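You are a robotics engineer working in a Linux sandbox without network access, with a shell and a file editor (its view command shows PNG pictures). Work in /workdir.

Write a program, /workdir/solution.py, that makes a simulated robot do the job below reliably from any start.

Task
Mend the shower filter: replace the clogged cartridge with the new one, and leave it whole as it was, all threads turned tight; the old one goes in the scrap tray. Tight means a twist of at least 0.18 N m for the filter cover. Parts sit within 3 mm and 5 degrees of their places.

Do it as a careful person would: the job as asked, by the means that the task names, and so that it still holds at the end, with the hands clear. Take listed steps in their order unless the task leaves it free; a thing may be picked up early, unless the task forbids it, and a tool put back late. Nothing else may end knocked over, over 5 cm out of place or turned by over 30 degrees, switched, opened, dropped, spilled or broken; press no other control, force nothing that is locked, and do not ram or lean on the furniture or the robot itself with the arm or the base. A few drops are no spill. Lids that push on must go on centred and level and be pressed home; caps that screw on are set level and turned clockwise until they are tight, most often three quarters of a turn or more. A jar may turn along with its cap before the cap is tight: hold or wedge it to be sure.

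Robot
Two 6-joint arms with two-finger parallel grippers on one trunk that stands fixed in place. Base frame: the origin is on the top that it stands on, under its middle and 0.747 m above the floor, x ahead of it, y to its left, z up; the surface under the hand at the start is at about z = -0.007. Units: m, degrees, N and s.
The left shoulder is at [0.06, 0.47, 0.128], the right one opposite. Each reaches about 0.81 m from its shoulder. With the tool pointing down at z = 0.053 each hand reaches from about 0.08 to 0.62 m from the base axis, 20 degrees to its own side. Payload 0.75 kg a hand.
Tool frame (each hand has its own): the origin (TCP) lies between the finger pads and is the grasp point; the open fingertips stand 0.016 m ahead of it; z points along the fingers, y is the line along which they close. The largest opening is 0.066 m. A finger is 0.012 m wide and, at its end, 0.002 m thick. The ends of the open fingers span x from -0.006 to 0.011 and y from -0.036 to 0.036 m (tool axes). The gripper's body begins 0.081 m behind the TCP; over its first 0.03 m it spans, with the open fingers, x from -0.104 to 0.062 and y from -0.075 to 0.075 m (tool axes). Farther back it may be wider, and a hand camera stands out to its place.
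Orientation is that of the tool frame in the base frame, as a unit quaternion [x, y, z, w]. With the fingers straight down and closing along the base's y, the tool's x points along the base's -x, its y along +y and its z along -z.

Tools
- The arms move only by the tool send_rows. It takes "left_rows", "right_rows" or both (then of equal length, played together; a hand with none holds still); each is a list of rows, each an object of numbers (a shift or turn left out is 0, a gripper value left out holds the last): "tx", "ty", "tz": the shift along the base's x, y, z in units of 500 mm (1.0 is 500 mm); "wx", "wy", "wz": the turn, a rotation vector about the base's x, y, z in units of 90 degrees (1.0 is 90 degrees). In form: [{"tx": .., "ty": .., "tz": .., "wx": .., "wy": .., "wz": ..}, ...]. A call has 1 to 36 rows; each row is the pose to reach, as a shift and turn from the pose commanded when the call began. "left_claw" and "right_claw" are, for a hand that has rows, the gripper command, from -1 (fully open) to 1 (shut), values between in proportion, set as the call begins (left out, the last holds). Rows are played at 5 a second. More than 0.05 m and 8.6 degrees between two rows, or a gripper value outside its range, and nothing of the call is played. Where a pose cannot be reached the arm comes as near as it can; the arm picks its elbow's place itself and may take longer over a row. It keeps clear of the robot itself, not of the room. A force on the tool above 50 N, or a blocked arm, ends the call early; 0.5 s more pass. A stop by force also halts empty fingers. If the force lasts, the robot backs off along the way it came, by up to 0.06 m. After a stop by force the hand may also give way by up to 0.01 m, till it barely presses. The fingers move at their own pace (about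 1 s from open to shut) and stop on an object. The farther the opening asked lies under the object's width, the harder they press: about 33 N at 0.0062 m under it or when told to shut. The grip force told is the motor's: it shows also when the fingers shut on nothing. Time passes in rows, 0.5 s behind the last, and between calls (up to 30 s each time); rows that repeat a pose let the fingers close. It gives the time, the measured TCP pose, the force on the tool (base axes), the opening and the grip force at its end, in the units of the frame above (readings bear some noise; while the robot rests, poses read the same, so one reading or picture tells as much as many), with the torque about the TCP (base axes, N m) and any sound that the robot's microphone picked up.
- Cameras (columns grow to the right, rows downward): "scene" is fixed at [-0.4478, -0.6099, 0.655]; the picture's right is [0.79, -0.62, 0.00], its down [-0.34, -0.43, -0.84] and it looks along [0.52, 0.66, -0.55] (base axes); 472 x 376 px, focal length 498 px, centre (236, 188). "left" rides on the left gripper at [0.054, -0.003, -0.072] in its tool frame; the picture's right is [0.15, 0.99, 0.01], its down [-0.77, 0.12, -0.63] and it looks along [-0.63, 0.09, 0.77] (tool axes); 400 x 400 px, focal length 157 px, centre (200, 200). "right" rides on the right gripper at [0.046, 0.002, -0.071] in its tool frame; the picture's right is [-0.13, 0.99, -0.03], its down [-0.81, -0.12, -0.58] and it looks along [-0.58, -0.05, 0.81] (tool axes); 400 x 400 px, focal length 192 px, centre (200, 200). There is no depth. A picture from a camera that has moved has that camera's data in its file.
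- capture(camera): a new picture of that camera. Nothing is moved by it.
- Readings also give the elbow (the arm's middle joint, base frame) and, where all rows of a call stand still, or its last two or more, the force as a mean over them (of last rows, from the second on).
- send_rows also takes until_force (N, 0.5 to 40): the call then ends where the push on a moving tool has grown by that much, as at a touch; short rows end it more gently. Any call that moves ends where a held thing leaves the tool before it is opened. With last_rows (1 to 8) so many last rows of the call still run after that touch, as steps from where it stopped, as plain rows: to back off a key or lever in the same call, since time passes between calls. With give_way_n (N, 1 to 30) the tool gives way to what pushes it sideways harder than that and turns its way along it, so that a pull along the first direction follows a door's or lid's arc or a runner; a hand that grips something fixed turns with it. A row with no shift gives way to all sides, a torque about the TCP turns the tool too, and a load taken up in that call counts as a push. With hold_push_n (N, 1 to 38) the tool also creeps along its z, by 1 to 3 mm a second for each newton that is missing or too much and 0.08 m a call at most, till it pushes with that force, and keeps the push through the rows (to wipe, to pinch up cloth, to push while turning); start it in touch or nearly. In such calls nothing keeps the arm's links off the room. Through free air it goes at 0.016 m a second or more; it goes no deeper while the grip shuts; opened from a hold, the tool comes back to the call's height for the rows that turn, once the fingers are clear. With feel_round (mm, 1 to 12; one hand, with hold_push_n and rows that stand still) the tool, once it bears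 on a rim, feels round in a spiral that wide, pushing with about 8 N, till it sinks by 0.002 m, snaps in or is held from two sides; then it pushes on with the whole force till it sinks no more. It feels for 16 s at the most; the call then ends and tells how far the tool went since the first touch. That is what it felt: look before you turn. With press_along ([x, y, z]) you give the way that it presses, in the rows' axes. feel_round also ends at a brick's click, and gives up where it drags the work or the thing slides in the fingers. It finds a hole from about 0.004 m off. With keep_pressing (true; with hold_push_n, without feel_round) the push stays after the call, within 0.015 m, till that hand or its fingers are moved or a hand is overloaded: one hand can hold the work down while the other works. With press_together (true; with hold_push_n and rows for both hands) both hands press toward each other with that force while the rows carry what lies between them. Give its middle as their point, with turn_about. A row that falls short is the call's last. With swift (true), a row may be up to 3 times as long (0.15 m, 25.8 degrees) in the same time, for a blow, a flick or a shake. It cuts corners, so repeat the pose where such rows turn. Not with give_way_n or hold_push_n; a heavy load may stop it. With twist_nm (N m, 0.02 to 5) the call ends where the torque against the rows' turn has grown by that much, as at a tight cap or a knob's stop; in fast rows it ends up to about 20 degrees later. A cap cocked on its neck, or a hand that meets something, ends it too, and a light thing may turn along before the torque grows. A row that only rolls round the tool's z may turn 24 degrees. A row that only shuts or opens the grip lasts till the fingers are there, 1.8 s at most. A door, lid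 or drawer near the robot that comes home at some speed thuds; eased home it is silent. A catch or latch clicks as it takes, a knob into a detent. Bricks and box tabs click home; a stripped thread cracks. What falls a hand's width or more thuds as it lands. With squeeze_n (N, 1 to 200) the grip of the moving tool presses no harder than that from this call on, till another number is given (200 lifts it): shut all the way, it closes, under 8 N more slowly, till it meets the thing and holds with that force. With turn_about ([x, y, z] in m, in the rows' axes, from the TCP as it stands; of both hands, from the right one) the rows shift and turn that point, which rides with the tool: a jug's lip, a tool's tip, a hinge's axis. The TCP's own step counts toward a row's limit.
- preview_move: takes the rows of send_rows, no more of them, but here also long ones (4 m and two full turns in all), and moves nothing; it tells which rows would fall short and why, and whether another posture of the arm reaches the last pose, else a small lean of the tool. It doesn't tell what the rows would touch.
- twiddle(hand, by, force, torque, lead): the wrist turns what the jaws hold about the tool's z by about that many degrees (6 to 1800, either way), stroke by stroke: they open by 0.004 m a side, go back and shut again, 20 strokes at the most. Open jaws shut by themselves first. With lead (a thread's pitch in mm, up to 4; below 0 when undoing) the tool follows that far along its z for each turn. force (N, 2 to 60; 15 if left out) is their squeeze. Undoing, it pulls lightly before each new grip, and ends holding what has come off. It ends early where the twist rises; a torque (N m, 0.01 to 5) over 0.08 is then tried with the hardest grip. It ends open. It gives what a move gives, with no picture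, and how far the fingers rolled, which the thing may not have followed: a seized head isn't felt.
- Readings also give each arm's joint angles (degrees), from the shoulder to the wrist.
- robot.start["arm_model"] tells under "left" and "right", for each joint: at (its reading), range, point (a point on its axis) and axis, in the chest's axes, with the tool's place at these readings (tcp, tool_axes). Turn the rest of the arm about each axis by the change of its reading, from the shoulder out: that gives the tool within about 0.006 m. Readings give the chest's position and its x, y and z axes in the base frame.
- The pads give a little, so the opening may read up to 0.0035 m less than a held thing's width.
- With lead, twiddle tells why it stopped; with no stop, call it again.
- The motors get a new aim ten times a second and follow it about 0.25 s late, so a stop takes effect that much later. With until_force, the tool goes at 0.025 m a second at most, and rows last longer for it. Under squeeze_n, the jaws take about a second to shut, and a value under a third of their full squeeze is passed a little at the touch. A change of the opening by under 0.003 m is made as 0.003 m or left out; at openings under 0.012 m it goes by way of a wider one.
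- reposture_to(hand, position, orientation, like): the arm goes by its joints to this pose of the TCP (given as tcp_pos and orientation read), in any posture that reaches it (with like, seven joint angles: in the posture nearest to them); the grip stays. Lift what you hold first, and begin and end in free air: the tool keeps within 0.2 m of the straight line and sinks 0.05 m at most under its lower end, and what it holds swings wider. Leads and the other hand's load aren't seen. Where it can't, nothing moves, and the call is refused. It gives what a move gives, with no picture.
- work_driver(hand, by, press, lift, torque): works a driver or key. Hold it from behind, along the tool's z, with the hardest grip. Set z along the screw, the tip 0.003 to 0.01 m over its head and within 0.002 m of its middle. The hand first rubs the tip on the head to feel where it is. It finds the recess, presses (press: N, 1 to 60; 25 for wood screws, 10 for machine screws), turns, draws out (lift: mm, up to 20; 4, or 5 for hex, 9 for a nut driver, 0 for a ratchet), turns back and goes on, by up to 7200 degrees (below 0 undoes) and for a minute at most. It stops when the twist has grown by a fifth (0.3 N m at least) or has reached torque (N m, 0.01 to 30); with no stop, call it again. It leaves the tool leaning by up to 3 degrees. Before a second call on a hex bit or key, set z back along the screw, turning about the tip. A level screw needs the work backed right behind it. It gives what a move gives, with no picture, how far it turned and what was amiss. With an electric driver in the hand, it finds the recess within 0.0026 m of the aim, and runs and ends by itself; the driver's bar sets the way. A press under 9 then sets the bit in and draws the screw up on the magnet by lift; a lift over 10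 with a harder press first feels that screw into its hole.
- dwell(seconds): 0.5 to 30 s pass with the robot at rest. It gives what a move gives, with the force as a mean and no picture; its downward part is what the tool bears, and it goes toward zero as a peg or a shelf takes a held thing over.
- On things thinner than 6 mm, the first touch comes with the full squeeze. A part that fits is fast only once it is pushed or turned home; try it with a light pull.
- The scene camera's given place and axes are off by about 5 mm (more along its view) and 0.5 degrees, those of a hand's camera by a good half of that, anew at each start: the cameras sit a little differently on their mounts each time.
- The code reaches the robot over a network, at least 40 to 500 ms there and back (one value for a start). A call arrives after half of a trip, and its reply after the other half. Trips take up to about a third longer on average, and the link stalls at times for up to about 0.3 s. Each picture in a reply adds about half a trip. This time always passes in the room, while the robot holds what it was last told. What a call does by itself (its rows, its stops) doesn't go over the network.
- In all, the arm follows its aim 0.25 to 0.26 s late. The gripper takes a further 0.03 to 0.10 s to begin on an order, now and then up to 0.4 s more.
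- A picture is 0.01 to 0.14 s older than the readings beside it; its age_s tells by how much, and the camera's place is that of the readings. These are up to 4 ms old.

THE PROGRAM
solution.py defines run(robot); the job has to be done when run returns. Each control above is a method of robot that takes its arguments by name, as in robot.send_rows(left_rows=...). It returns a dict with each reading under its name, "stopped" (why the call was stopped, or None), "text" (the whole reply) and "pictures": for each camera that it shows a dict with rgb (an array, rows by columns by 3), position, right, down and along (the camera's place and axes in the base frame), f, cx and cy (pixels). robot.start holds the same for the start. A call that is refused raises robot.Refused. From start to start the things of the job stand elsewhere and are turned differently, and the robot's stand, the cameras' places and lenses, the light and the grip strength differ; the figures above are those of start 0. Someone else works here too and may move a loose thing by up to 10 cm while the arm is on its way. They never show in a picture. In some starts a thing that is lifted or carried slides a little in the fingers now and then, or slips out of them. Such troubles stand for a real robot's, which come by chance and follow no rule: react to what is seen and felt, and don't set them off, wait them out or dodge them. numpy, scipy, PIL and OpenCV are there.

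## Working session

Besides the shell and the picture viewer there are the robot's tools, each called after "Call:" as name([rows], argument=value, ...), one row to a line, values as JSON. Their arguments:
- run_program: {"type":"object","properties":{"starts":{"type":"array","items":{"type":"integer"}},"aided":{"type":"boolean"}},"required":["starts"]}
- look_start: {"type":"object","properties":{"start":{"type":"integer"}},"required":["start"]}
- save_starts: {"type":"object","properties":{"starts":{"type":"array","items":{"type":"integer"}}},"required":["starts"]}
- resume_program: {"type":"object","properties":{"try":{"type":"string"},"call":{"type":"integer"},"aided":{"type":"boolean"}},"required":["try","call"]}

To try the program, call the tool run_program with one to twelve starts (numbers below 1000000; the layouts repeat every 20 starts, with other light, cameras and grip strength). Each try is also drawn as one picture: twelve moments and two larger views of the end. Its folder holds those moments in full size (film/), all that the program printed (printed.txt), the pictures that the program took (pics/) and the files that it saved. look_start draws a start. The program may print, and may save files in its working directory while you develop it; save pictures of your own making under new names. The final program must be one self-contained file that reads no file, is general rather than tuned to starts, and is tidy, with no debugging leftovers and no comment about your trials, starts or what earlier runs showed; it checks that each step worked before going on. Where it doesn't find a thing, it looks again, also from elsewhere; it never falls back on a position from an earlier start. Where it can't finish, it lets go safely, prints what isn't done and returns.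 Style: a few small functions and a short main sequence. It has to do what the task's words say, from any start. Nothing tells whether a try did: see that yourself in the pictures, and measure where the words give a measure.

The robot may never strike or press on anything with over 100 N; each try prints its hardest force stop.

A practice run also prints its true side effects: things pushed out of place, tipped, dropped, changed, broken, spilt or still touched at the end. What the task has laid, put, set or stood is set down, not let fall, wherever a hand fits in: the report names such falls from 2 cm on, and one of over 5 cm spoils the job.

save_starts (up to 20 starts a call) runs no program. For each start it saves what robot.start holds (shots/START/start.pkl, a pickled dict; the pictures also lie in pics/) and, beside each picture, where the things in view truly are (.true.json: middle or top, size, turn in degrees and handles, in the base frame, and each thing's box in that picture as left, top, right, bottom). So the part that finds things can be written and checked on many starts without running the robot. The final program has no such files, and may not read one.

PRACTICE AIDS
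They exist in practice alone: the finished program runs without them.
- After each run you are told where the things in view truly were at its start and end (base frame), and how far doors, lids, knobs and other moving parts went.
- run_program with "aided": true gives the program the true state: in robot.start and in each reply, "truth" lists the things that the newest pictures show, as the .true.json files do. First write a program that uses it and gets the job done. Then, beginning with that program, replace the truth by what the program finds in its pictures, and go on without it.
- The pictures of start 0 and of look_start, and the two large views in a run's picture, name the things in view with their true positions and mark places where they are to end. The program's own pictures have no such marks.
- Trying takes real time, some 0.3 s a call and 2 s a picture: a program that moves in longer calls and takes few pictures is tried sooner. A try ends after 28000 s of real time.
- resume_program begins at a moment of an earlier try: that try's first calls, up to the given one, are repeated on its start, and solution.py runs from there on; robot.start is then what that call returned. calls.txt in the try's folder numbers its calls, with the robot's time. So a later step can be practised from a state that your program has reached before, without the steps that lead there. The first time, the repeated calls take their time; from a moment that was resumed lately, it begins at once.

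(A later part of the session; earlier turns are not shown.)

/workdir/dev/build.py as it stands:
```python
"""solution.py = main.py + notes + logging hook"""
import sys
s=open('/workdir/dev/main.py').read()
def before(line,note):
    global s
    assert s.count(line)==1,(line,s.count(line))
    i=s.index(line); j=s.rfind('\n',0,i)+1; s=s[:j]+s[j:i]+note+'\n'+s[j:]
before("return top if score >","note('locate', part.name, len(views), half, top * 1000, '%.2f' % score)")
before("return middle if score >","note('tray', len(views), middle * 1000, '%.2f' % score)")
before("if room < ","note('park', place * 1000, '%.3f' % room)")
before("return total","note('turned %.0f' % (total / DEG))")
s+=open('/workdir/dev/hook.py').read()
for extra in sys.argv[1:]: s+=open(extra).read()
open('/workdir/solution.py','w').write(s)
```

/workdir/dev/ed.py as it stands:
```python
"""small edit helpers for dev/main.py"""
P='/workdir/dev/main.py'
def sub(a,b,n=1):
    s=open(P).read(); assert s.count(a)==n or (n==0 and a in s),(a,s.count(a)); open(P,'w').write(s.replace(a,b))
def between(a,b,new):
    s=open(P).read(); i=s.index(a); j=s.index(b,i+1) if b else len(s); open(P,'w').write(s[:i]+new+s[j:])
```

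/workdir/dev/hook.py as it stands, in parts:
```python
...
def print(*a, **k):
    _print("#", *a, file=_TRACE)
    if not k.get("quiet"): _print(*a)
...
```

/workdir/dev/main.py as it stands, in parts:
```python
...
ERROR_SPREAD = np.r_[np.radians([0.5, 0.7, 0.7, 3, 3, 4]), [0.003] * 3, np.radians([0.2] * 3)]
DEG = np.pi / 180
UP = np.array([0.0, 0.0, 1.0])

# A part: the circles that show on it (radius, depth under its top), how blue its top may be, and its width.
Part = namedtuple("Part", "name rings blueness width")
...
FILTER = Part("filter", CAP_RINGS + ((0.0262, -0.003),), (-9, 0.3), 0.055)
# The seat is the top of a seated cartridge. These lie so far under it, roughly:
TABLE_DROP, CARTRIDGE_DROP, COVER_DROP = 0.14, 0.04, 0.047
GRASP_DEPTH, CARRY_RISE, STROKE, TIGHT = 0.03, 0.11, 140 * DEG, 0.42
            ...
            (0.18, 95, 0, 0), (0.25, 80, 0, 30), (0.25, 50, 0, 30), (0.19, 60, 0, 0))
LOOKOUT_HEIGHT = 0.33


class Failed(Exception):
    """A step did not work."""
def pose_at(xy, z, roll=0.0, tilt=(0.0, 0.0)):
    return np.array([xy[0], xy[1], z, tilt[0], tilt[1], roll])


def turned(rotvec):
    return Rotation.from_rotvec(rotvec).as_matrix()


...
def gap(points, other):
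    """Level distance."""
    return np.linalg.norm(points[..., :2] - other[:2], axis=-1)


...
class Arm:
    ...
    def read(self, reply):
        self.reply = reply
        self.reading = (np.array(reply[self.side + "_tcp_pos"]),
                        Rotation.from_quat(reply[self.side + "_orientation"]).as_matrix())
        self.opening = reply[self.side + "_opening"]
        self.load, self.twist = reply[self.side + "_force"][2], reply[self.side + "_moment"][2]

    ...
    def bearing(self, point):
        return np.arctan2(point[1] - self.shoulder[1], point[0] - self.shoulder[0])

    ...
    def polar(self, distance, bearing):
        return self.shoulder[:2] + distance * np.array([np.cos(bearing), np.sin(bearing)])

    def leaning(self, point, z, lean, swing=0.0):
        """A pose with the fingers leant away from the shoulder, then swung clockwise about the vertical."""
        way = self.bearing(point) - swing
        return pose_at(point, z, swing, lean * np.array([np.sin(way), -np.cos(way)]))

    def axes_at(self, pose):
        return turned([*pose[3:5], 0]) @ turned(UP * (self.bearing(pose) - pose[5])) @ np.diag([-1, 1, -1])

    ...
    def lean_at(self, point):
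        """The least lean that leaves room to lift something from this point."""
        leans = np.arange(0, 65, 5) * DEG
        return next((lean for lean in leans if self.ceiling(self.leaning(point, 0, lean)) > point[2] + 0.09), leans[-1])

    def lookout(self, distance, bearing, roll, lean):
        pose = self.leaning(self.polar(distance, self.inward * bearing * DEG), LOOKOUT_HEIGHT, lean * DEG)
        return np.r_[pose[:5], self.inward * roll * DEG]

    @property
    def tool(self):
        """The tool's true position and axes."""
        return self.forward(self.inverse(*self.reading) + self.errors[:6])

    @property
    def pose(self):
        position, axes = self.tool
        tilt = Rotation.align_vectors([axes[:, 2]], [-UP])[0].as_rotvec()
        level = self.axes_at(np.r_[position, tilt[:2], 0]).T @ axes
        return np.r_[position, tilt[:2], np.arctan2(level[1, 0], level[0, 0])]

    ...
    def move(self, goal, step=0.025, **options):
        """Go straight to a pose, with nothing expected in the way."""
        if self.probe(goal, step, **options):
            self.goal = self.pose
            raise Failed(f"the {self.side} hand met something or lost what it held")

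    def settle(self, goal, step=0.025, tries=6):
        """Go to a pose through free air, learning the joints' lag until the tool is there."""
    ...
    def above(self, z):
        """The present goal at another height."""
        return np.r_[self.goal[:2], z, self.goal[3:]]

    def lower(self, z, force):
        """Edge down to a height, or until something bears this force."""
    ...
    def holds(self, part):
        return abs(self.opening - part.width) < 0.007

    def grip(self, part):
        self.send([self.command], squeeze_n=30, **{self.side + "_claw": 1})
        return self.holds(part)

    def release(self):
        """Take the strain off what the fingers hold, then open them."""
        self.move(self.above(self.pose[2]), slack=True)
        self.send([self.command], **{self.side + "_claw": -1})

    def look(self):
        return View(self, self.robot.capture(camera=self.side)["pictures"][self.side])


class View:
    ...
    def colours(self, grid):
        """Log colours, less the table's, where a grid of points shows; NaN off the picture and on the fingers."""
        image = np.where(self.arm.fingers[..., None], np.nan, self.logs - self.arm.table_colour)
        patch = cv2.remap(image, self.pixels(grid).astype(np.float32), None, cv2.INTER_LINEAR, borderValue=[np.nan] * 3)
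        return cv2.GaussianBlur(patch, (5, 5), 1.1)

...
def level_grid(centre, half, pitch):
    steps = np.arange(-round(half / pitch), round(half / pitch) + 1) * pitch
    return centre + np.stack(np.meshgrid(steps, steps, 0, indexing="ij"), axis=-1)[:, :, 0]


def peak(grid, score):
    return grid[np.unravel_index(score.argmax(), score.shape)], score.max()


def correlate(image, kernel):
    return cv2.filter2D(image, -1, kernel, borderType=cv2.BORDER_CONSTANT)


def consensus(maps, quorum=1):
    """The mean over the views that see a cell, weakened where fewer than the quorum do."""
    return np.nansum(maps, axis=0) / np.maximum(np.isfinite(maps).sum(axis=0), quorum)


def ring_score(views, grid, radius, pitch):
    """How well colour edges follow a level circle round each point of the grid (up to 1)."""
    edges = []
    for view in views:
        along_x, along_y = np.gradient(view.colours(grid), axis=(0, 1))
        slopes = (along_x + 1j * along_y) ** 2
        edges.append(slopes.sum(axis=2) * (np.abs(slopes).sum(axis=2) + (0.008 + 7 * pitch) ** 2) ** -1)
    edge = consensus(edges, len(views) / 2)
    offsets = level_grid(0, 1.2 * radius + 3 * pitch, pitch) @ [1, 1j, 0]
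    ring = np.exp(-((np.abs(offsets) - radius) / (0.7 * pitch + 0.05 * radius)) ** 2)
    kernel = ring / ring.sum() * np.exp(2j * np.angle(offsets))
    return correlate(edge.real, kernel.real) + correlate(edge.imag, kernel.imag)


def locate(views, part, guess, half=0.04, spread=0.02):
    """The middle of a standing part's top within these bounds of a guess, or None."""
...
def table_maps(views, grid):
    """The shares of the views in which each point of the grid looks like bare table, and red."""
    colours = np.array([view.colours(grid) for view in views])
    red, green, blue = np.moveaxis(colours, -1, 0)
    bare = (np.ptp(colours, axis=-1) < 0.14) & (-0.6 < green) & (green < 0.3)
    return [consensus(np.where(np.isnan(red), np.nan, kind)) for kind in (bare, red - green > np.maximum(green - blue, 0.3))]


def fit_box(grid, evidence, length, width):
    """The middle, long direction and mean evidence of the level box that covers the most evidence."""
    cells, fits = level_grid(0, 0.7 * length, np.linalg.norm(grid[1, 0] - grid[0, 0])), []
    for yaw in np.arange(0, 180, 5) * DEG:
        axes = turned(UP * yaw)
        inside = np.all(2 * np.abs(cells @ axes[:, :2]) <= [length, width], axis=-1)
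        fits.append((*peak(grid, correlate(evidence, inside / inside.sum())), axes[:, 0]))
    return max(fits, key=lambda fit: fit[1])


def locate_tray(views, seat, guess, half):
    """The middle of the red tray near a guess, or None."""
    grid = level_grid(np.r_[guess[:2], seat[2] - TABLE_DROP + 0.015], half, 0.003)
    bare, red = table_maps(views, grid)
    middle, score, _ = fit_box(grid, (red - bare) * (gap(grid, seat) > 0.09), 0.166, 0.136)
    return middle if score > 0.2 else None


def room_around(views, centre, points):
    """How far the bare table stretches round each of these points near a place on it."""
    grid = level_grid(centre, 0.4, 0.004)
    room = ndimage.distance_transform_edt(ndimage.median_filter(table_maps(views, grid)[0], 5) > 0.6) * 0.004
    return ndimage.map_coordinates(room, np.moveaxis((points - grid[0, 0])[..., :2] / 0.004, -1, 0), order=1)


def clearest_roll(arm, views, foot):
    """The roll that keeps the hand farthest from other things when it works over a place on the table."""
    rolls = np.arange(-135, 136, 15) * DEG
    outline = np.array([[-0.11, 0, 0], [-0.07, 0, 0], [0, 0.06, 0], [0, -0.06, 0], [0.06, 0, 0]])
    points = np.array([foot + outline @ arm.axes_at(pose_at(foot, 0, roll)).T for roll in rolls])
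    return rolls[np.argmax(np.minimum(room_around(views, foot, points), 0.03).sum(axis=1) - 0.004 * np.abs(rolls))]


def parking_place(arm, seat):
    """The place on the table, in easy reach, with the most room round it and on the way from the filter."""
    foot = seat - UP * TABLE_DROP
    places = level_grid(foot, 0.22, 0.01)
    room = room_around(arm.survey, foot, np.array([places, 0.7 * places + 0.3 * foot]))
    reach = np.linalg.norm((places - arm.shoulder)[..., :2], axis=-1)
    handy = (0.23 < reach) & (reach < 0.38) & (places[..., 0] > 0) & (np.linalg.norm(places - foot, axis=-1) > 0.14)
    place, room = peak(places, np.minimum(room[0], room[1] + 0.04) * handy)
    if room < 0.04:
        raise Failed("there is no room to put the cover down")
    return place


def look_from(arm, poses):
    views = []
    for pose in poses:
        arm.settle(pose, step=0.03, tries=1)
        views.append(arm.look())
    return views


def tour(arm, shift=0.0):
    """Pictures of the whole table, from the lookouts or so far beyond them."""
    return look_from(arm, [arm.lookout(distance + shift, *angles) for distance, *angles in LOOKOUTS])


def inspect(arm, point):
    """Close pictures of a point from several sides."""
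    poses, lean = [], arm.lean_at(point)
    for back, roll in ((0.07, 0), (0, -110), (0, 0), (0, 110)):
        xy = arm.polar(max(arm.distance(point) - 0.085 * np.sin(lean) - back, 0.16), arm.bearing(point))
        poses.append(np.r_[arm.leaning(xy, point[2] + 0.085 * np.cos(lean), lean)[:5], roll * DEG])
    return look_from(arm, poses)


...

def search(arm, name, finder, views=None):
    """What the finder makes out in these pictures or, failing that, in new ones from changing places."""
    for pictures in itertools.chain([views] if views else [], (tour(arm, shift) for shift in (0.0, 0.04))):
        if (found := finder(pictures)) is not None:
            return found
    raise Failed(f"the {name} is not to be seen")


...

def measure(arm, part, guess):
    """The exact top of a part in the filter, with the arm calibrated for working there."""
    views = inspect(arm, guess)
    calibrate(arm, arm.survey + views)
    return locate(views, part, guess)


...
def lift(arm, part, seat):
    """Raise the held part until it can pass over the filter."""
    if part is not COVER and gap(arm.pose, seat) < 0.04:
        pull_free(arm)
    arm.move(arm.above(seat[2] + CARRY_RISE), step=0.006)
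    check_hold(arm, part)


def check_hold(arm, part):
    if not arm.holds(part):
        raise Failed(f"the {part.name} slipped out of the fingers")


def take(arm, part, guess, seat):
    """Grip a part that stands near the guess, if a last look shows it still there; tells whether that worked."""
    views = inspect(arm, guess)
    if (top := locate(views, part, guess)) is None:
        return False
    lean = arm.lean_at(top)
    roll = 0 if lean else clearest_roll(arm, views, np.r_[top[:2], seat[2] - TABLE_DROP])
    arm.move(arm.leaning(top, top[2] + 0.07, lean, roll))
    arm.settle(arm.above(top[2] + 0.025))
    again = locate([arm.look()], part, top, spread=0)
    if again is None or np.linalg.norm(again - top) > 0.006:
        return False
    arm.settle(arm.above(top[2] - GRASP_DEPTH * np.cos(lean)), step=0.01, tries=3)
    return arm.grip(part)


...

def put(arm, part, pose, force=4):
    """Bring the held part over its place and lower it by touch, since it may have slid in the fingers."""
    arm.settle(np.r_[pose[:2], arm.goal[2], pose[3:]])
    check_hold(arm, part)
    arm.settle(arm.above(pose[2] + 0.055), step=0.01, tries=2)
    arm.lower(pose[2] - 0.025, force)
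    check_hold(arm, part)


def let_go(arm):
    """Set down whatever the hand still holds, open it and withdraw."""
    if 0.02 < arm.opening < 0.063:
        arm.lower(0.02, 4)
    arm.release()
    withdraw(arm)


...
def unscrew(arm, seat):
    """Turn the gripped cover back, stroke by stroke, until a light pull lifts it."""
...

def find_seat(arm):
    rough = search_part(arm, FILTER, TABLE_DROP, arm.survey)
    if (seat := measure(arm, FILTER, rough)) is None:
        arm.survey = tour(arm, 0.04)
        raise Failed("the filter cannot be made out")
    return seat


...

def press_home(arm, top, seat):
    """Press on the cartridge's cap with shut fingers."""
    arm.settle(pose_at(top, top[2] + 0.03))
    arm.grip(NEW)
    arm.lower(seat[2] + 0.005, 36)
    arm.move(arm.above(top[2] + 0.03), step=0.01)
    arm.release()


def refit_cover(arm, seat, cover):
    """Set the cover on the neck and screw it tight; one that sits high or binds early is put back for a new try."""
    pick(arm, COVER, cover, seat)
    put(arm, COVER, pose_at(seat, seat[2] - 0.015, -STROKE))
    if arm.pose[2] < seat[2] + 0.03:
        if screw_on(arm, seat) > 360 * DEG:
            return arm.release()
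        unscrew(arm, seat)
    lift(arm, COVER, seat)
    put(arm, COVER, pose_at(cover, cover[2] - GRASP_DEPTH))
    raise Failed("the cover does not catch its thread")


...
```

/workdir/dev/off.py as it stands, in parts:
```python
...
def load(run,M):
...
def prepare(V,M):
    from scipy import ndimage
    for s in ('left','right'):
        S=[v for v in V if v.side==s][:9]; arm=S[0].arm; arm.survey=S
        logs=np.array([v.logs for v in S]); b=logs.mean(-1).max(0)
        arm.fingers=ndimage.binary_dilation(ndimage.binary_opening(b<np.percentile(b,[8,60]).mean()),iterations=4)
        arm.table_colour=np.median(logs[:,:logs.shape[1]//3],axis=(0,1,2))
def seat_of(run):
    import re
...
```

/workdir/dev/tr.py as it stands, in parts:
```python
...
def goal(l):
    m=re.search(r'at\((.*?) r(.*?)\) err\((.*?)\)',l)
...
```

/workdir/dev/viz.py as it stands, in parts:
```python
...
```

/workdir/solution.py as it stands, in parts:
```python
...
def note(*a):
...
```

```bash
cd /workdir && cp dev/main.py dev/main_v2.py && cat > tmp/e.py <<'E'
import sys; sys.path.insert(0,'dev')
from ed import *
between("# A part: the circles","# The seat is",'''# A part: its width, the circles that show on it (radius, depth under its top), how blue its top may be,
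# and weights under which the colour of its side sums to more than 1.
Part = namedtuple("Part", "name width rings blueness tint")
CAP_RINGS = ((0.0068, 0.0), (0.0202, 0.003))
NEW = Part("new cartridge", 0.04, CAP_RINGS, (0.3, 9), (0, 0, 4))
OLD = Part("old cartridge", 0.04, CAP_RINGS, (-9, 0.2), (4, 0, -4))
COVER = Part("cover", 0.055, ((0.0262, 0.003), (0.024, 0.071)), (-0.05, 0.6), (-10, 0, 10))
FILTER = Part("filter", 0.055, CAP_RINGS + ((0.0262, -0.003),), (-9, 0.3), None)
''')
sub("consensus(edges, len(views) / 2)","consensus(edges, min(len(views) / 2, 3))")
between("def fit_box(","def room_around(",'''def fit_box(grid, evidence, length, width):
    """The middle, score and long direction of the level box whose evidence most exceeds its border's."""
    cells, fits = level_grid(0, 0.8 * length, np.linalg.norm(grid[1, 0] - grid[0, 0])), []
    for yaw in np.arange(0, 180, 5) * DEG:
        axes = turned(UP * yaw)
        beyond = np.max(np.abs(cells @ axes[:, :2]) - [length / 2, width / 2], axis=-1)
        inside, border = beyond < 0, np.abs(beyond - 0.008) < 0.008
        fits.append((*peak(grid, correlate(evidence, inside / inside.sum() - border / border.sum())), axes[:, 0]))
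    return max(fits, key=lambda fit: fit[1])


def locate_tray(views, seat, guess, half):
    """The middle of the red tray near a guess, or None."""
    grid = level_grid(np.r_[guess[:2], seat[2] - TABLE_DROP + 0.015], half, 0.003)
    bare, red = table_maps(views, grid)
    middle, score, _ = fit_box(grid, (red + (1 - bare) / 2) * (gap(grid, seat) > 0.09), 0.166, 0.136)
    return middle if score > 0.6 else None


def locate_fallen(views, part, seat, guess, half):
    """The middle of a part that has fallen over near a guess since the survey, and the way to its top; or None."""
    grid = level_grid(np.r_[guess[:2], seat[2] - TABLE_DROP + part.width / 2], half, 0.002)
    now, before = (np.array([view.colours(grid) for view in seen]) for seen in (views, views[0].arm.survey))
    change = np.clip(5 * np.linalg.norm(consensus(now) - consensus(before), axis=-1), 0.4, 1)
    evidence = change * consensus(np.heaviside(now @ part.tint - 1, 0), 2) ** 3
    middle, score, way = fit_box(grid, evidence, 0.092, part.width)
    ahead, behind = (consensus(now)[gap(grid, middle + end * way) < 0.01, 0].mean() for end in (0.04, -0.04))
    # The end with less red in it is a cartridge's top, but the cover's collar.
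    return (middle, way if (ahead < behind) != (part is COVER) else -way) if score > 0.45 else None


''')
E
python3 tmp/e.py; cat > tmp/a.py <<'E'
import sys,time; sys.path.insert(0,'dev')
from off import *; import main as M
from main import *
P={'old':OLD,'new':NEW,'cov':COVER}
R=[]
def fb(grid,e,*a):
    R[:]=[fit_box(grid,e,*a),fit_box(grid,e*(gap(grid,c)>(0.07 if a[0]<0.1 else 0.13)),*a)]; return R[0]
M.fit_box=fb
for r,k in (('014_start16','old'),('014_start4','old'),('014_start8','old'),('014_start5','new'),('014_start3','cov'),('014_start0','cov'),('026_start45','cov'),('026_start47','cov'),('025_start36','old'),('025_start37','cov'),('024_start25','cov'),('024_start23','cov')):
    V=load(r,M); prepare(V,M); seat=seat_of(r); TT=[v for v in V if 'tour' in v.who and v.n>100]
    for T in (TT[:9],TT[9:18]):
        if len(T)<9: continue
        t=T[-1].truth[k]; c=np.array(t['centre'])
        f=M.locate_fallen(T,P[k],seat,np.array([0.2,-0.1]),0.42); al=f[1] if f else [1,0]
        print(r,k,'tilt',t['tilt'],(R[0][0]-c)[:2]*1000,'%.2f dir %.0f'%(R[0][1],np.degrees(np.arctan2(al[1],al[0]))),'false',R[1][0][:2]*1000,'%.2f'%R[1][1])
for r in sorted(glob.glob('runs/02[46]_*')):
    r=r[5:]; V=load(r,M); prepare(V,M); seat=seat_of(r); c=np.array(V[-1].truth['tray']['centre'])
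    M.locate_tray(V[0].arm.survey,seat,seat+[0,0.25,0],0.35)
    print(r[4:],(R[0][0]-c)[:2]*1000,'%.2f/%.2f'%(R[0][1],R[1][1]),end='; ')
E
python3 tmp/a.py
```

```text
014_start16 old tilt 90 [-26. -11.] 0.79 dir -155 false [ 192. -190.] 0.51
014_start16 old tilt 90 [-26. -11.] 0.79 dir -155 false [ 192. -190.] 0.51
014_start4 old tilt 90 [-4.  2.] 0.87 dir 80 false [172.  -4.] 0.65
014_start4 old tilt 90 [-4.  2.] 0.86 dir 80 false [170.  -2.] 0.60
014_start8 old tilt 90 [2. 2.] 0.83 dir 120 false [206. -92.] 0.59
014_start8 old tilt 90 [2. 2.] 0.83 dir 120 false [206. -90.] 0.51
014_start5 new tilt 90 [ 1. -5.] 0.80 dir -10 false [578.  26.] 0.27
014_start5 new tilt 90 [ 1. -5.] 0.79 dir -10 false [ 520. -332.] 0.32
014_start3 cov tilt 91 [0. 4.] 0.80 dir -80 false [-4. 16.] 0.12
014_start3 cov tilt 91 [0. 4.] 0.80 dir -80 false [-2. 20.] 0.20
014_start0 cov tilt 91 [ 7. -1.] 0.73 dir 15 false [-22.  68.] 0.18
014_start0 cov tilt 91 [-17.  -7.] 0.74 dir 15 false [-12.  22.] 0.24
026_start45 cov tilt 91 [-3. -3.] 0.68 dir -25 false [-34. 118.] 0.07
026_start45 cov tilt 91 [-3. -3.] 0.70 dir -25 false [-12.  14.] 0.10
026_start47 cov tilt 0 [-19.   4.] 0.29 dir 0 false [-114.  272.] 0.08
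026_start47 cov tilt 0 [-11. -14.] 0.30 dir 0 false [-68. 112.] 0.16
025_start36 old tilt 0 [-149. -237.] 0.52 dir 90 false [ 194. -190.] 0.52
025_start36 old tilt 0 [-151. -235.] 0.57 dir 90 false [ 192. -188.] 0.57
025_start37 cov tilt 0 [5. 8.] 0.36 dir 0 false [-34.  80.] 0.09
024_start25 cov tilt 0 [2. 1.] 0.47 dir 90 false [-6.  8.] 0.08
024_start23 cov tilt 0 [11.  7.] 0.21 dir 0 false [-82. 282.] 0.07
start20 [-1.   3.5] 1.36/0.34; start21 [-4. -3.] 1.24/0.32; start22 [9.5 7.5] 1.10/0.34; start23 [-2. -4.] 1.28/0.27; start24 [-4.5 -1. ] 1.09/0.30; start25 [-7.  2.] 1.22/0.39; start26 [ 2. -2.] 1.28/0.32; start27 [13.  -0.5] 1.16/0.32; start28 [6.5 0.5] 1.02/0.33; start29 [6. 0.] 1.31/0.29; start31 [  4.5 -25. ] 0.94/0.36; start32 [9. 3.] 1.32/0.36; start36 [-7. -2.] 1.00/0.25; start40 [-0.5  4.5] 1.36/0.35; start41 [-4.  0.] 1.27/0.32; start42 [8.5 7.5] 1.11/0.32; start43 [-2. -4.] 1.23/0.29; start44 [-4.5 -4. ] 1.18/0.28; start45 [-1.5  4.5] 1.08/0.40; start46 [ 1.5 -5. ] 1.25/0.33; start47 [12.5 -1. ] 1.24/0.29; start48 [7.  0.5] 1.00/0.34; start49 [6.5 0. ] 1.34/0.29; start51 [  7.  -28.5] 0.94/0.37; 
```

```bash
cd /workdir && cat > tmp/e.py <<'E'
import sys; sys.path.insert(0,'dev')
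from ed import *
sub('''    bare, red = table_maps(views, grid)
    middle, score, _ = fit_box(grid, (red + (1 - bare) / 2) * (gap(grid, seat) > 0.09), 0.166, 0.136)
    return middle if score > 0.6 else None''','''    middle, score, _ = fit_box(grid, table_maps(views, grid)[1] * (gap(grid, seat) > 0.09), 0.166, 0.136)
    return middle if score > 0.3 else None''')
sub("fit_box(grid, evidence, 0.092, part.width)","fit_box(grid, evidence * (gap(grid, seat) > 0.05), 0.092, part.width)")
E
python3 tmp/e.py; python3 tmp/a.py | cut -c1-1000 | awk 'NR%2==1 || NR>21'
```

```text
014_start16 old tilt 90 [-26. -11.] 0.79 dir -155 false [ 168. -158.] 0.27
014_start4 old tilt 90 [-4.  2.] 0.87 dir 80 false [136.   8.] 0.41
014_start8 old tilt 90 [2. 2.] 0.83 dir 120 false [180. -66.] 0.44
014_start5 new tilt 90 [ 1. -5.] 0.80 dir -10 false [578.  26.] 0.27
014_start3 cov tilt 91 [0. 4.] 0.80 dir -80 false [-4. 16.] 0.12
014_start0 cov tilt 91 [ 7. -1.] 0.73 dir 15 false [-22.  68.] 0.18
026_start45 cov tilt 91 [-3. -3.] 0.68 dir -25 false [-34. 118.] 0.07
026_start47 cov tilt 0 [-19.   4.] 0.29 dir 0 false [-114.  272.] 0.08
025_start36 old tilt 0 [  7. -53.] 0.45 dir 90 false [328. -36.] 0.40
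025_start37 cov tilt 0 [5. 8.] 0.36 dir 0 false [-34.  80.] 0.09
024_start23 cov tilt 0 [11.  7.] 0.21 dir 0 false [-82. 282.] 0.07
start20 [-1.   3.5] 0.94/0.00; start21 [-4. -3.] 0.86/0.00; start22 [9.5 1.5] 0.75/0.01; start23 [-2. -4.] 0.89/0.02; start24 [-7.5 -4. ] 0.77/0.00; start25 [-7.  2.] 0.86/0.02; start26 [-1. -5.] 0.87/0.00; start27 [13.  -3.5] 0.81/0.00; start28 [ 6.5 -2.5] 0.73/0.00; start29 [6. 0.] 0.91/0.04; start31 [13.5 -4. ] 0.63/0.00; start32 [9. 0.] 0.90/0.00; start36 [-7. -2.] 0.70/0.00; start40 [-0.5  1.5] 0.93/0.22; start41 [-4.  0.] 0.87/0.00; start42 [11.5  1.5] 0.76/0.00; start43 [-2. -4.] 0.86/0.03; start44 [-4.5 -4. ] 0.83/0.00; start45 [-1.5  4.5] 0.77/0.00; start46 [-1.5 -5. ] 0.85/0.00; start47 [12.5 -1. ] 0.86/0.00; start48 [ 7.  -2.5] 0.72/0.00; start49 [3.5 0. ] 0.93/0.00; start51 [16.  13.5] 0.63/0.08; 
```

```bash
cd /workdir && cat > tmp/e.py <<'E'
import sys; sys.path.insert(0,'dev')
from ed import *
sub("if score > 0.45 else None","if score > 0.5 else None")
sub("LOOKOUT_HEIGHT = 0.33\n","LOOKOUT_HEIGHT, TABLE_MIDDLE = 0.33, (0.2, -0.1)\n")
between("def clearest_roll(","def parking_place(",'''def clearest_roll(arm, views, foot, rolls=range(-135, 136, 15), outline=HAND_UPRIGHT):
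    """The roll that keeps the hand farthest from other things when it works over a place on the table."""
    rolls = np.radians(rolls)
    points = np.array([foot + outline @ arm.axes_at(pose_at(foot, 0, roll)).T[:2] for roll in rolls])
    return rolls[np.argmax(np.minimum(room_around(views, foot, points), 0.03).sum(axis=1) - 0.004 * np.abs(rolls))]


''')
sub("DEG = np.pi / 180\n",'''# Points of the table that the hand covers, upright and laid on its side.
HAND_UPRIGHT = np.array([[-0.11, 0], [-0.07, 0], [0, 0.06], [0, -0.06], [0.06, 0]])
HAND_LAID = np.array([[0.08, 0.06], [0.08, -0.06], [0.1, 0], [0.16, 0.03], [0.16, -0.03], [0.21, 0]])
DEG = np.pi / 180
''')
sub("def parking_place(arm, seat):","def parking_place(arm, views, seat):")
sub("room = room_around(arm.survey, foot,","room = room_around(views, foot,")
sub("there is no room to put the cover down","there is no room to put anything down")
sub("parking_place(arm, seat)","parking_place(arm, arm.survey, seat)")
between("def search(","def measure(",'''def search(arm, name, finder):
    """What the finder makes out in the survey or, failing that, in new pictures from changing places."""
    for views in itertools.chain([arm.survey], (tour(arm, shift) for shift in (0.04, 0.02))):
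        if (found := finder(views)) is not None:
            return found
    raise Failed(f"the {name} is not to be seen")


def sightings(arm, part, last_seen, seat):
    """Where to look for a part's top: where it was, then wherever new pictures show it lying or standing."""
    if last_seen is not None:
        yield last_seen
    for shift in (0.0, 0.04, 0.02):
        views = tour(arm, shift)
        if fallen := locate_fallen(views, part, seat, TABLE_MIDDLE, 0.42):
            yield np.r_[fallen[0][:2], seat[2] - CARTRIDGE_DROP]
        if (top := locate(views, part, np.r_[TABLE_MIDDLE, seat[2] - 0.025], 0.36, 0.035)) is not None:
            yield top


''')
between("def take(","def put(",'''def take_standing(arm, part, top, roll):
    """Grip a standing part, if a last look shows it still there; tells whether that worked."""
    lean = arm.lean_at(top)
    arm.move(arm.leaning(top, top[2] + 0.07, lean, 0 if lean else roll))
    arm.settle(arm.above(top[2] + 0.025))
    again = locate([arm.look()], part, top, spread=0)
    if again is None or gap(again, top) > 0.006:
        return False
    arm.settle(arm.above(top[2] - GRASP_DEPTH * np.cos(lean)), step=0.01, tries=3)
    return arm.grip(part)


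def take_fallen(arm, part, pose):
    """Grip a lying part, finding the table by touch; tells whether that worked."""
    arm.move(np.r_[pose[:2], pose[2] + 0.18, pose[3:]])
    arm.settle(arm.above(pose[2] + 0.06), step=0.015)
    arm.lower(pose[2] - 0.025, 2)
    arm.move(arm.above(arm.pose[2] + part.width / 2 - 0.018))
    return arm.grip(part)


def stand_up(arm, part, middle, way, seat):
    """Take a lying part from over its top end, swing it upright and stand it where there is room."""
    views = tour(arm)
    place = parking_place(arm, views, seat)
    if take_fallen(arm, part, arm.leaning(middle + 0.012 * way, middle[2], -25 * DEG, arm.roll_towards(middle, way))):
        lift(arm, part, seat)
        arm.move(pose_at(place, seat[2] + CARRY_RISE))
        swing = clearest_roll(arm, views, place, (-90, -60, 60, 90), HAND_LAID)
        put(arm, part, arm.leaning(place, place[2] + 0.055, 65 * DEG, swing), force=2)


def take(arm, part, guess, seat):
    """Look closely at a place and grip the part there, unless it first has to be stood up; tells if it is held."""
    views = inspect(arm, guess)
    if (top := locate(views, part, guess)) is not None:
        return take_standing(arm, part, top, clearest_roll(arm, views, np.r_[top[:2], seat[2] - TABLE_DROP]))
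    if fallen := locate_fallen(views, part, seat, guess, 0.1):
        middle, way = fallen
        if part is OLD:
            roll = min(arm.roll_towards(middle, way), arm.roll_towards(middle, -way), key=abs)
            return take_fallen(arm, part, arm.leaning(middle, middle[2], arm.lean_at(middle + 0.03 * UP), roll=roll))
        stand_up(arm, part, middle, way, seat)
    return False


def pick(arm, part, last_seen, seat):
    """Take a part and lift it, searching anew whenever it is not where it was; tells the pose of the grasp."""
    for guess in sightings(arm, part, last_seen, seat):
        if take(arm, part, guess, seat):
            grasp = arm.goal
            lift(arm, part, seat)
            return grasp
        let_go(arm)
    raise Failed(f"the {part.name} could not be found and gripped")


''')
between("    def leaning(","    def axes_at(",'''    def leaning(self, point, z, lean, swing=0.0, roll=0.0):
        """A pose with the fingers leant away from the shoulder, then swung clockwise about the vertical."""
        way = self.bearing(point) - swing
        return pose_at(point, z, swing + roll, lean * np.array([np.sin(way), -np.cos(way)]))

    def roll_towards(self, point, way):
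        """The roll at a point that makes the camera look this way."""
        return np.angle(np.exp(1j * self.bearing(point)) / complex(*way[:2]))

''')
between("    def lookout(","    @property",'''    def lookout(self, distance, bearing, roll, lean):
        point = self.polar(distance, self.inward * bearing * DEG)
        return self.leaning(point, LOOKOUT_HEIGHT, lean * DEG, roll=self.inward * roll * DEG)

''')
sub("np.r_[arm.leaning(xy, point[2] + 0.085 * np.cos(lean), lean)[:5], roll * DEG]","arm.leaning(xy, point[2] + 0.085 * np.cos(lean), lean, roll=roll * DEG)")
between("def find_seat(","def press_home(",'''def grip_cover(arm, seat, roll):
    """Grip the top of the filter; tells whether the cover is on it."""
    arm.move(pose_at(seat, seat[2] + 0.08, roll))
    arm.settle(arm.above(seat[2] + 0.035))
    arm.settle(arm.above(seat[2] - 0.02), step=0.01, tries=2)
    return arm.grip(COVER)


def find_seat(arm):
    rough = search(arm, "filter", lambda views: locate(views, FILTER, np.r_[TABLE_MIDDLE, TABLE_DROP], 0.32))
    if (seat := measure(arm, FILTER, rough)) is None:
        arm.survey = tour(arm, 0.04)
        raise Failed("the filter cannot be made out")
    return seat


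def remove_cover(arm, seat):
    """Unscrew the cover and stand it on the table; tells where its top is."""
    place = parking_place(arm, arm.survey, seat)
    top = np.r_[place[:2], seat[2] - COVER_DROP]
    if grip_cover(arm, seat, STROKE):
        unscrew(arm, seat)
        lift(arm, COVER, seat)
        put(arm, COVER, pose_at(top, top[2] - GRASP_DEPTH, clearest_roll(arm, arm.survey, place)))
    elif not arm.holds(OLD):
        raise Failed("the fingers missed the cover")
    arm.release()
    return top


def is_scrapped(arm, tray, seat):
    """Whether the old cartridge stands or lies in the tray."""
    top = np.r_[tray[:2], seat[2] - CARTRIDGE_DROP]
    views = inspect(arm, top)
    return locate(views, OLD, top) is not None or locate_fallen(views, OLD, seat, tray, 0.075) is not None


def scrap_old(arm, seat):
    """Pull the clogged cartridge and set it in the tray, wherever that is by then."""
    tray = search(arm, "tray", lambda views: locate_tray(views, seat, seat + [0, 0.25, 0], 0.35))
    top = measure(arm, OLD, seat)
    if top is None and is_scrapped(arm, tray, seat):
        return
    grasp = pick(arm, OLD, top, seat)
    lean, high, low = np.linalg.norm(grasp[3:5]), seat[2] + CARRY_RISE, seat[2] - CARTRIDGE_DROP - GRASP_DEPTH
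    as_taken = (lean, arm.inward * lean, grasp[5])
    views = look_from(arm, [arm.leaning(tray, high, 20 * DEG, side, -side) for side in (90 * DEG, -90 * DEG)])
    arm.move(arm.leaning(tray, high, *as_taken))
    if (tray := locate_tray(views, seat, tray, 0.2)) is None:
        raise Failed("the tray is not to be seen")
    put(arm, OLD, arm.leaning(tray, min(low, grasp[2]), *as_taken))
    arm.release()
    arm.move(arm.above(high), step=0.015)
    if not is_scrapped(arm, tray, seat):
        raise Failed("the old cartridge is not in the tray")


def seat_new(arm, seat):
    """Push the new cartridge into the socket until it stands as low as the old one did."""
    pick(arm, NEW, locate(arm.survey, NEW, np.r_[TABLE_MIDDLE, seat[2] - CARTRIDGE_DROP], 0.32), seat)
    put(arm, NEW, pose_at(seat, seat[2] - GRASP_DEPTH, 90 * DEG), force=32)
    arm.release()
    for _ in range(3):
        arm.move(arm.above(seat[2] + 0.08), step=0.01)
        if (top := locate(inspect(arm, seat), NEW, seat + UP * 0.012)) is None:
            raise Failed("the new cartridge is not in the socket")
        if top[2] < seat[2] + 0.0015:
            return
        press_home(arm, top, seat)
    raise Failed("the new cartridge does not go home")


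''')
sub('''    pick(arm, COVER, cover, seat)
    put(arm, COVER, pose_at(seat, seat[2] - 0.015, -STROKE))
''','''    try:
        pick(arm, COVER, cover, seat)
        put(arm, COVER, pose_at(seat, seat[2] - 0.015, -STROKE))
    except Failed:
        let_go(arm)
        if not grip_cover(arm, seat, -STROKE):
            raise
''')
E
python3 tmp/e.py
python3 - <<'E'
s=open('/workdir/dev/build.py').read()
s=s.replace('before("if room','''before("return (middle, way if","note('fallen', part.name, len(views), half, middle * 1000, '%.0f %.2f' % (np.degrees(np.arctan2(way[1], way[0])), score), ahead < behind)")
before("if room''')
open('/workdir/dev/build.py','w').write(s)
E
cat > dev/drop.py <<'E'


# ---------------- development: let a part fall on purpose, chosen by the start's camera pose ----------------
_put, _puts = put, [0]
def put(arm, part, pose, force=4):
    key = int(abs(arm.robot.start["pictures"]["scene"]["position"][0]) * 1e5)
    rng = np.random.default_rng(key)
    _puts[0] += 1
    if _puts[0] != rng.choice(DROPS):
        return _put(arm, part, pose, force)
    k = rng.uniform(0.1, 0.9); goal = arm.goal + k * (pose - arm.goal) * [1, 1, 0, 1, 1, 1]
    goal[3:5] += rng.choice([-1, 1], 2) * 0.1
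    arm.move(goal)
    print("DROP", part.name, "%.1f" % k)
    arm.release(); arm.grip(part)
    check_hold(arm, part)
DROPS = [1, 2, 2, 3, 3, 4]
E
python3 dev/build.py dev/drop.py; python3 -c "import ast;ast.parse(open('/workdir/solution.py').read())"; python3 -m pyflakes dev/main.py 2>&1 | head; wc -l dev/main.py
```

```text
python3.13: No module named pyflakes
779 dev/main.py
```

Call:
run_program(starts=[45,47,36,20,21,22,23,24], aided=true)

```text
start 45: the program ran to its end; ended at 850 s after 548 calls; force stops 0; side effects: none; picture: runs/027_start45/film.png
truly, at the start (base frame, m): new cartridge middle [0.293, -0.252, 0.044], turned 79.0 degrees; filter cover middle [0.345, -0.09, 0.095], turned -18.0 degrees; clogged cartridge middle [0.345, -0.09, 0.085], turned -88.0 degrees; scrap top [0.385, 0.21, -0.004], turned -82.0 degrees; scrap tray middle [0.385, 0.21, 0.008], turned -82.0 degrees; leaflet middle [0.618, -0.157, 0.119], turned -99.0 degrees
truly, at the end (base frame, m): new cartridge middle [0.334, -0.08, 0.079], turned 52.0 degrees; filter cover middle [0.125, -0.217, 0.04], turned 64.0 degrees; clogged cartridge middle [0.073, -0.024, 0.012], turned -3.0 degrees; scrap top [0.385, 0.21, -0.004], turned -82.0 degrees; scrap tray middle [0.385, 0.21, 0.008], turned -82.0 degrees
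Trying again: the left hand met something or lost what it held.
DROP new cartridge 0.9
Trying again: the new cartridge slipped out of the fingers.
solution.py:403: RuntimeWarning: Mean of empty slice.
  ahead, behind = (consensus(now)[gap(grid, middle + end * way) < 0.01, 0].mean() for end in (0.04, -0.04))
  ret = ret.dtype.type(ret / rcount)
Trying again: the new cartridge is not in the socket.
Not done: new cartridge in, cover on and tight (the new cartridge is not in the socket).

start 47: the program ran to its end; ended at 574 s after 313 calls; force stops 0; side effects: sf spent was dropped, not set down; picture: runs/027_start47/film.png
truly, at the start (base frame, m): new cartridge middle [0.241, -0.24, 0.046], turned -113.0 degrees; filter cover middle [0.204, -0.088, 0.096], turned 85.0 degrees; clogged cartridge middle [0.204, -0.088, 0.086], turned -97.0 degrees; scrap top [0.315, 0.187, 0.0], turned -100.0 degrees; leaflet middle [0.434, -0.195, 0.136], turned -94.0 degrees; scrap tray middle [0.315, 0.187, 0.012], turned -100.0 degrees; cross handle middle [0.271, -0.482, 0.005], turned -8.0 degrees
truly, at the end (base frame, m): new cartridge middle [0.205, -0.088, 0.086], turned 174.0 degrees; filter cover middle [0.204, -0.088, 0.095], turned -2.0 degrees; clogged cartridge middle [0.296, 0.127, 0.039], turned -45.0 degrees; scrap top [0.311, 0.176, 0.0], turned -101.0 degrees; cross handle middle [0.271, -0.482, 0.005], turned -8.0 degrees; leaflet middle [0.434, -0.195, 0.136], turned -94.0 degrees; scrap tray middle [0.311, 0.176, 0.012], turned -101.0 degrees
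DROP old cartridge 0.3
Trying again: the old cartridge slipped out of the fingers.
Done: the new cartridge is in, the cover is tight and the old cartridge is in the tray.

start 36: the program ran to its end; ended at 605 s after 312 calls; force stops 1, the hardest at 82 N; side effects: none; picture: runs/027_start36/film.png
truly, at the start (base frame, m): new cartridge middle [0.288, -0.201, 0.044], turned -17.0 degrees; filter cover middle [0.176, -0.211, 0.09], turned -14.0 degrees; clogged cartridge middle [0.176, -0.211, 0.081], turned -102.0 degrees; scrap top [0.312, 0.051, 0.001], turned -87.0 degrees; leaflet middle [0.461, -0.343, 0.137], turned -94.0 degrees
truly, at the end (base frame, m): new cartridge middle [0.348, -0.287, 0.016], turned -3.0 degrees; filter cover middle [0.006, -0.151, 0.041], turned 79.0 degrees; clogged cartridge middle [0.299, 0.059, 0.048], turned -36.0 degrees; scrap top [0.312, 0.051, 0.001], turned -87.0 degrees; leaflet middle [0.516, -0.334, 0.137], turned -99.0 degrees; cross handle middle [0.27, -0.645, 0.006], turned 6.0 degrees
DROP new cartridge 0.2
Trying again: the new cartridge slipped out of the fingers.
solution.py:403: RuntimeWarning: Mean of empty slice.
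  ahead, behind = (consensus(now)[gap(grid, middle + end * way) < 0.01, 0].mean() for end in (0.04, -0.04))
  ret = ret.dtype.type(ret / rcount)
Trying again: the right hand met something or lost what it held.
Not done: new cartridge in, cover on and tight (the new cartridge could not be found and gripped).

start 20: the program ran to its end; ended at 615 s after 302 calls; force stops 0; side effects: sf spent was dropped, not set down; picture: runs/027_start20/film.png
truly, at the start (base frame, m): new cartridge middle [0.019, -0.307, 0.046], turned 38.0 degrees; filter cover middle [0.1, -0.052, 0.1], turned 127.0 degrees; clogged cartridge middle [0.1, -0.052, 0.089], turned -91.0 degrees; scrap top [0.148, 0.252, -0.003], turned -92.0 degrees; scrap tray middle [0.148, 0.252, 0.01], turned -92.0 degrees; cross handle middle [0.193, -0.467, 0.002], turned -17.0 degrees; leaflet middle [0.391, 0.072, 0.121], turned -109.0 degrees
truly, at the end (base frame, m): new cartridge middle [0.1, -0.052, 0.089], turned -49.0 degrees; filter cover middle [0.1, -0.052, 0.098], turned -6.0 degrees; clogged cartridge middle [0.146, 0.278, 0.019], turned 71.0 degrees; scrap top [0.147, 0.252, -0.003], turned -92.0 degrees; cross handle middle [0.193, -0.467, 0.002], turned -17.0 degrees; scrap tray middle [0.147, 0.252, 0.01], turned -92.0 degrees; leaflet middle [0.391, 0.072, 0.121], turned -109.0 degrees
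DROP old cartridge 0.9
Trying again: the old cartridge slipped out of the fingers.
Done: the new cartridge is in, the cover is tight and the old cartridge is in the tray.

start 21: the program ran to its end; ended at 756 s after 424 calls; force stops 0; side effects: none; picture: runs/027_start21/film.png
truly, at the start (base frame, m): new cartridge middle [0.169, -0.316, 0.052], turned -59.0 degrees; filter cover middle [0.149, -0.089, 0.106], turned 10.0 degrees; clogged cartridge middle [0.149, -0.089, 0.096], turned -92.0 degrees; scrap top [0.227, 0.209, 0.002], turned -86.0 degrees; leaflet middle [0.432, -0.1, 0.136], turned -95.0 degrees; cross handle middle [0.29, -0.434, 0.008], turned -19.0 degrees; scrap tray middle [0.227, 0.209, 0.014], turned -86.0 degrees; tape measure middle [0.471, -0.65, 0.032], turned -83.0 degrees
truly, at the end (base frame, m): new cartridge middle [0.149, -0.09, 0.096], turned -147.0 degrees; filter cover middle [0.036, -0.31, 0.028], turned 2.0 degrees; clogged cartridge middle [0.226, 0.208, 0.056], turned -53.0 degrees; scrap top [0.228, 0.208, 0.002], turned -86.0 degrees; cross handle middle [0.29, -0.434, 0.008], turned -19.0 degrees; scrap tray middle [0.228, 0.208, 0.014], turned -86.0 degrees; leaflet middle [0.432, -0.1, 0.136], turned -95.0 degrees
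Trying again: the right hand met something or lost what it held.
Trying again: it found no way there; nothing moved.
Not done: cover on and tight (it found no way there; nothing moved).

start 22: the program ran to its end; ended at 709 s after 432 calls; force stops 0; side effects: none; picture: runs/027_start22/film.png
truly, at the start (base frame, m): new cartridge middle [0.114, -0.236, 0.051], turned -32.0 degrees; filter cover middle [0.187, -0.073, 0.101], turned 29.0 degrees; clogged cartridge middle [0.187, -0.073, 0.092], turned -77.0 degrees; scrap top [0.167, 0.228, 0.004], turned -65.0 degrees; leaflet middle [0.486, -0.126, 0.124], turned -83.0 degrees; scrap tray middle [0.167, 0.228, 0.016], turned -65.0 degrees; cross handle middle [0.389, -0.41, 0.009], turned 47.0 degrees
truly, at the end (base frame, m): 
DROP cover 0.4
Trying again: the cover slipped out of the fingers.
solution.py:403: RuntimeWarning: Mean of empty slice.
  ahead, behind = (consensus(now)[gap(grid, middle + end * way) < 0.01, 0].mean() for end in (0.04, -0.04))
  ret = ret.dtype.type(ret / rcount)
Trying again: the cover does not catch its thread.
Not done: cover on and tight (the cover does not catch its thread).

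start 23: the program ran to its end; ended at 619 s after 392 calls; force stops 1, the hardest at 64 N; side effects: none; picture: runs/027_start23/film.png
truly, at the start (base frame, m): new cartridge middle [0.175, -0.088, 0.048], turned 49.0 degrees; filter cover middle [0.093, -0.153, 0.1], turned -98.0 degrees; clogged cartridge middle [0.093, -0.153, 0.091], turned -98.0 degrees; scrap top [0.202, 0.115, -0.002], turned -107.0 degrees; leaflet middle [0.376, -0.163, 0.134], turned -91.0 degrees; cross handle middle [0.237, -0.541, 0.003], turned -19.0 degrees; tape measure middle [0.333, -0.701, 0.026], turned -64.0 degrees
truly, at the end (base frame, m): new cartridge middle [0.269, -0.374, 0.048], turned 180.0 degrees; filter cover middle [0.194, -0.281, 0.044], turned -119.0 degrees; clogged cartridge middle [0.203, 0.116, 0.052], turned -48.0 degrees; scrap top [0.202, 0.115, -0.002], turned -107.0 degrees; cross handle middle [0.237, -0.541, 0.003], turned -19.0 degrees; scrap tray middle [0.202, 0.115, 0.011], turned -107.0 degrees; leaflet middle [0.475, -0.095, 0.134], turned -98.0 degrees
DROP new cartridge 0.4
Trying again: the new cartridge slipped out of the fingers.
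Trying again: the right hand met something or lost what it held.
Not done: new cartridge in, cover on and tight (the right hand met something or lost what it held).

start 24: the program ran to its end; ended at 1026 s after 558 calls; force stops 0; side effects: none; picture: runs/027_start24/film.png
truly, at the start (base frame, m): new cartridge middle [0.095, -0.181, 0.043], turned 101.0 degrees; filter cover middle [0.171, -0.039, 0.091], turned 114.0 degrees; clogged cartridge middle [0.171, -0.039, 0.081], turned -59.0 degrees; scrap top [0.076, 0.233, -0.001], turned -57.0 degrees; leaflet middle [0.404, 0.151, 0.137], turned -60.0 degrees; cross handle middle [0.489, -0.237, 0.004], turned 16.0 degrees; scrap tray middle [0.076, 0.233, 0.011], turned -57.0 degrees
truly, at the end (base frame, m): new cartridge middle [0.17, -0.039, 0.081], turned -24.0 degrees; filter cover middle [0.171, -0.039, 0.089], turned -147.0 degrees; clogged cartridge middle [0.08, 0.232, 0.047], turned -65.0 degrees; scrap top [0.076, 0.233, -0.001], turned -57.0 degrees; leaflet middle [0.404, 0.151, 0.137], turned -60.0 degrees; scrap tray middle [0.076, 0.233, 0.011], turned -57.0 degrees; cross handle middle [0.489, -0.237, 0.004], turned 16.0 degrees
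DROP cover 0.3
Trying again: the cover slipped out of the fingers.
solution.py:403: RuntimeWarning: Mean of empty slice.
  ahead, behind = (consensus(now)[gap(grid, middle + end * way) < 0.01, 0].mean() for end in (0.04, -0.04))
  ret = ret.dtype.type(ret / rcount)
Done: the new cartridge is in, the cover is tight and the old cartridge is in the tray.
```

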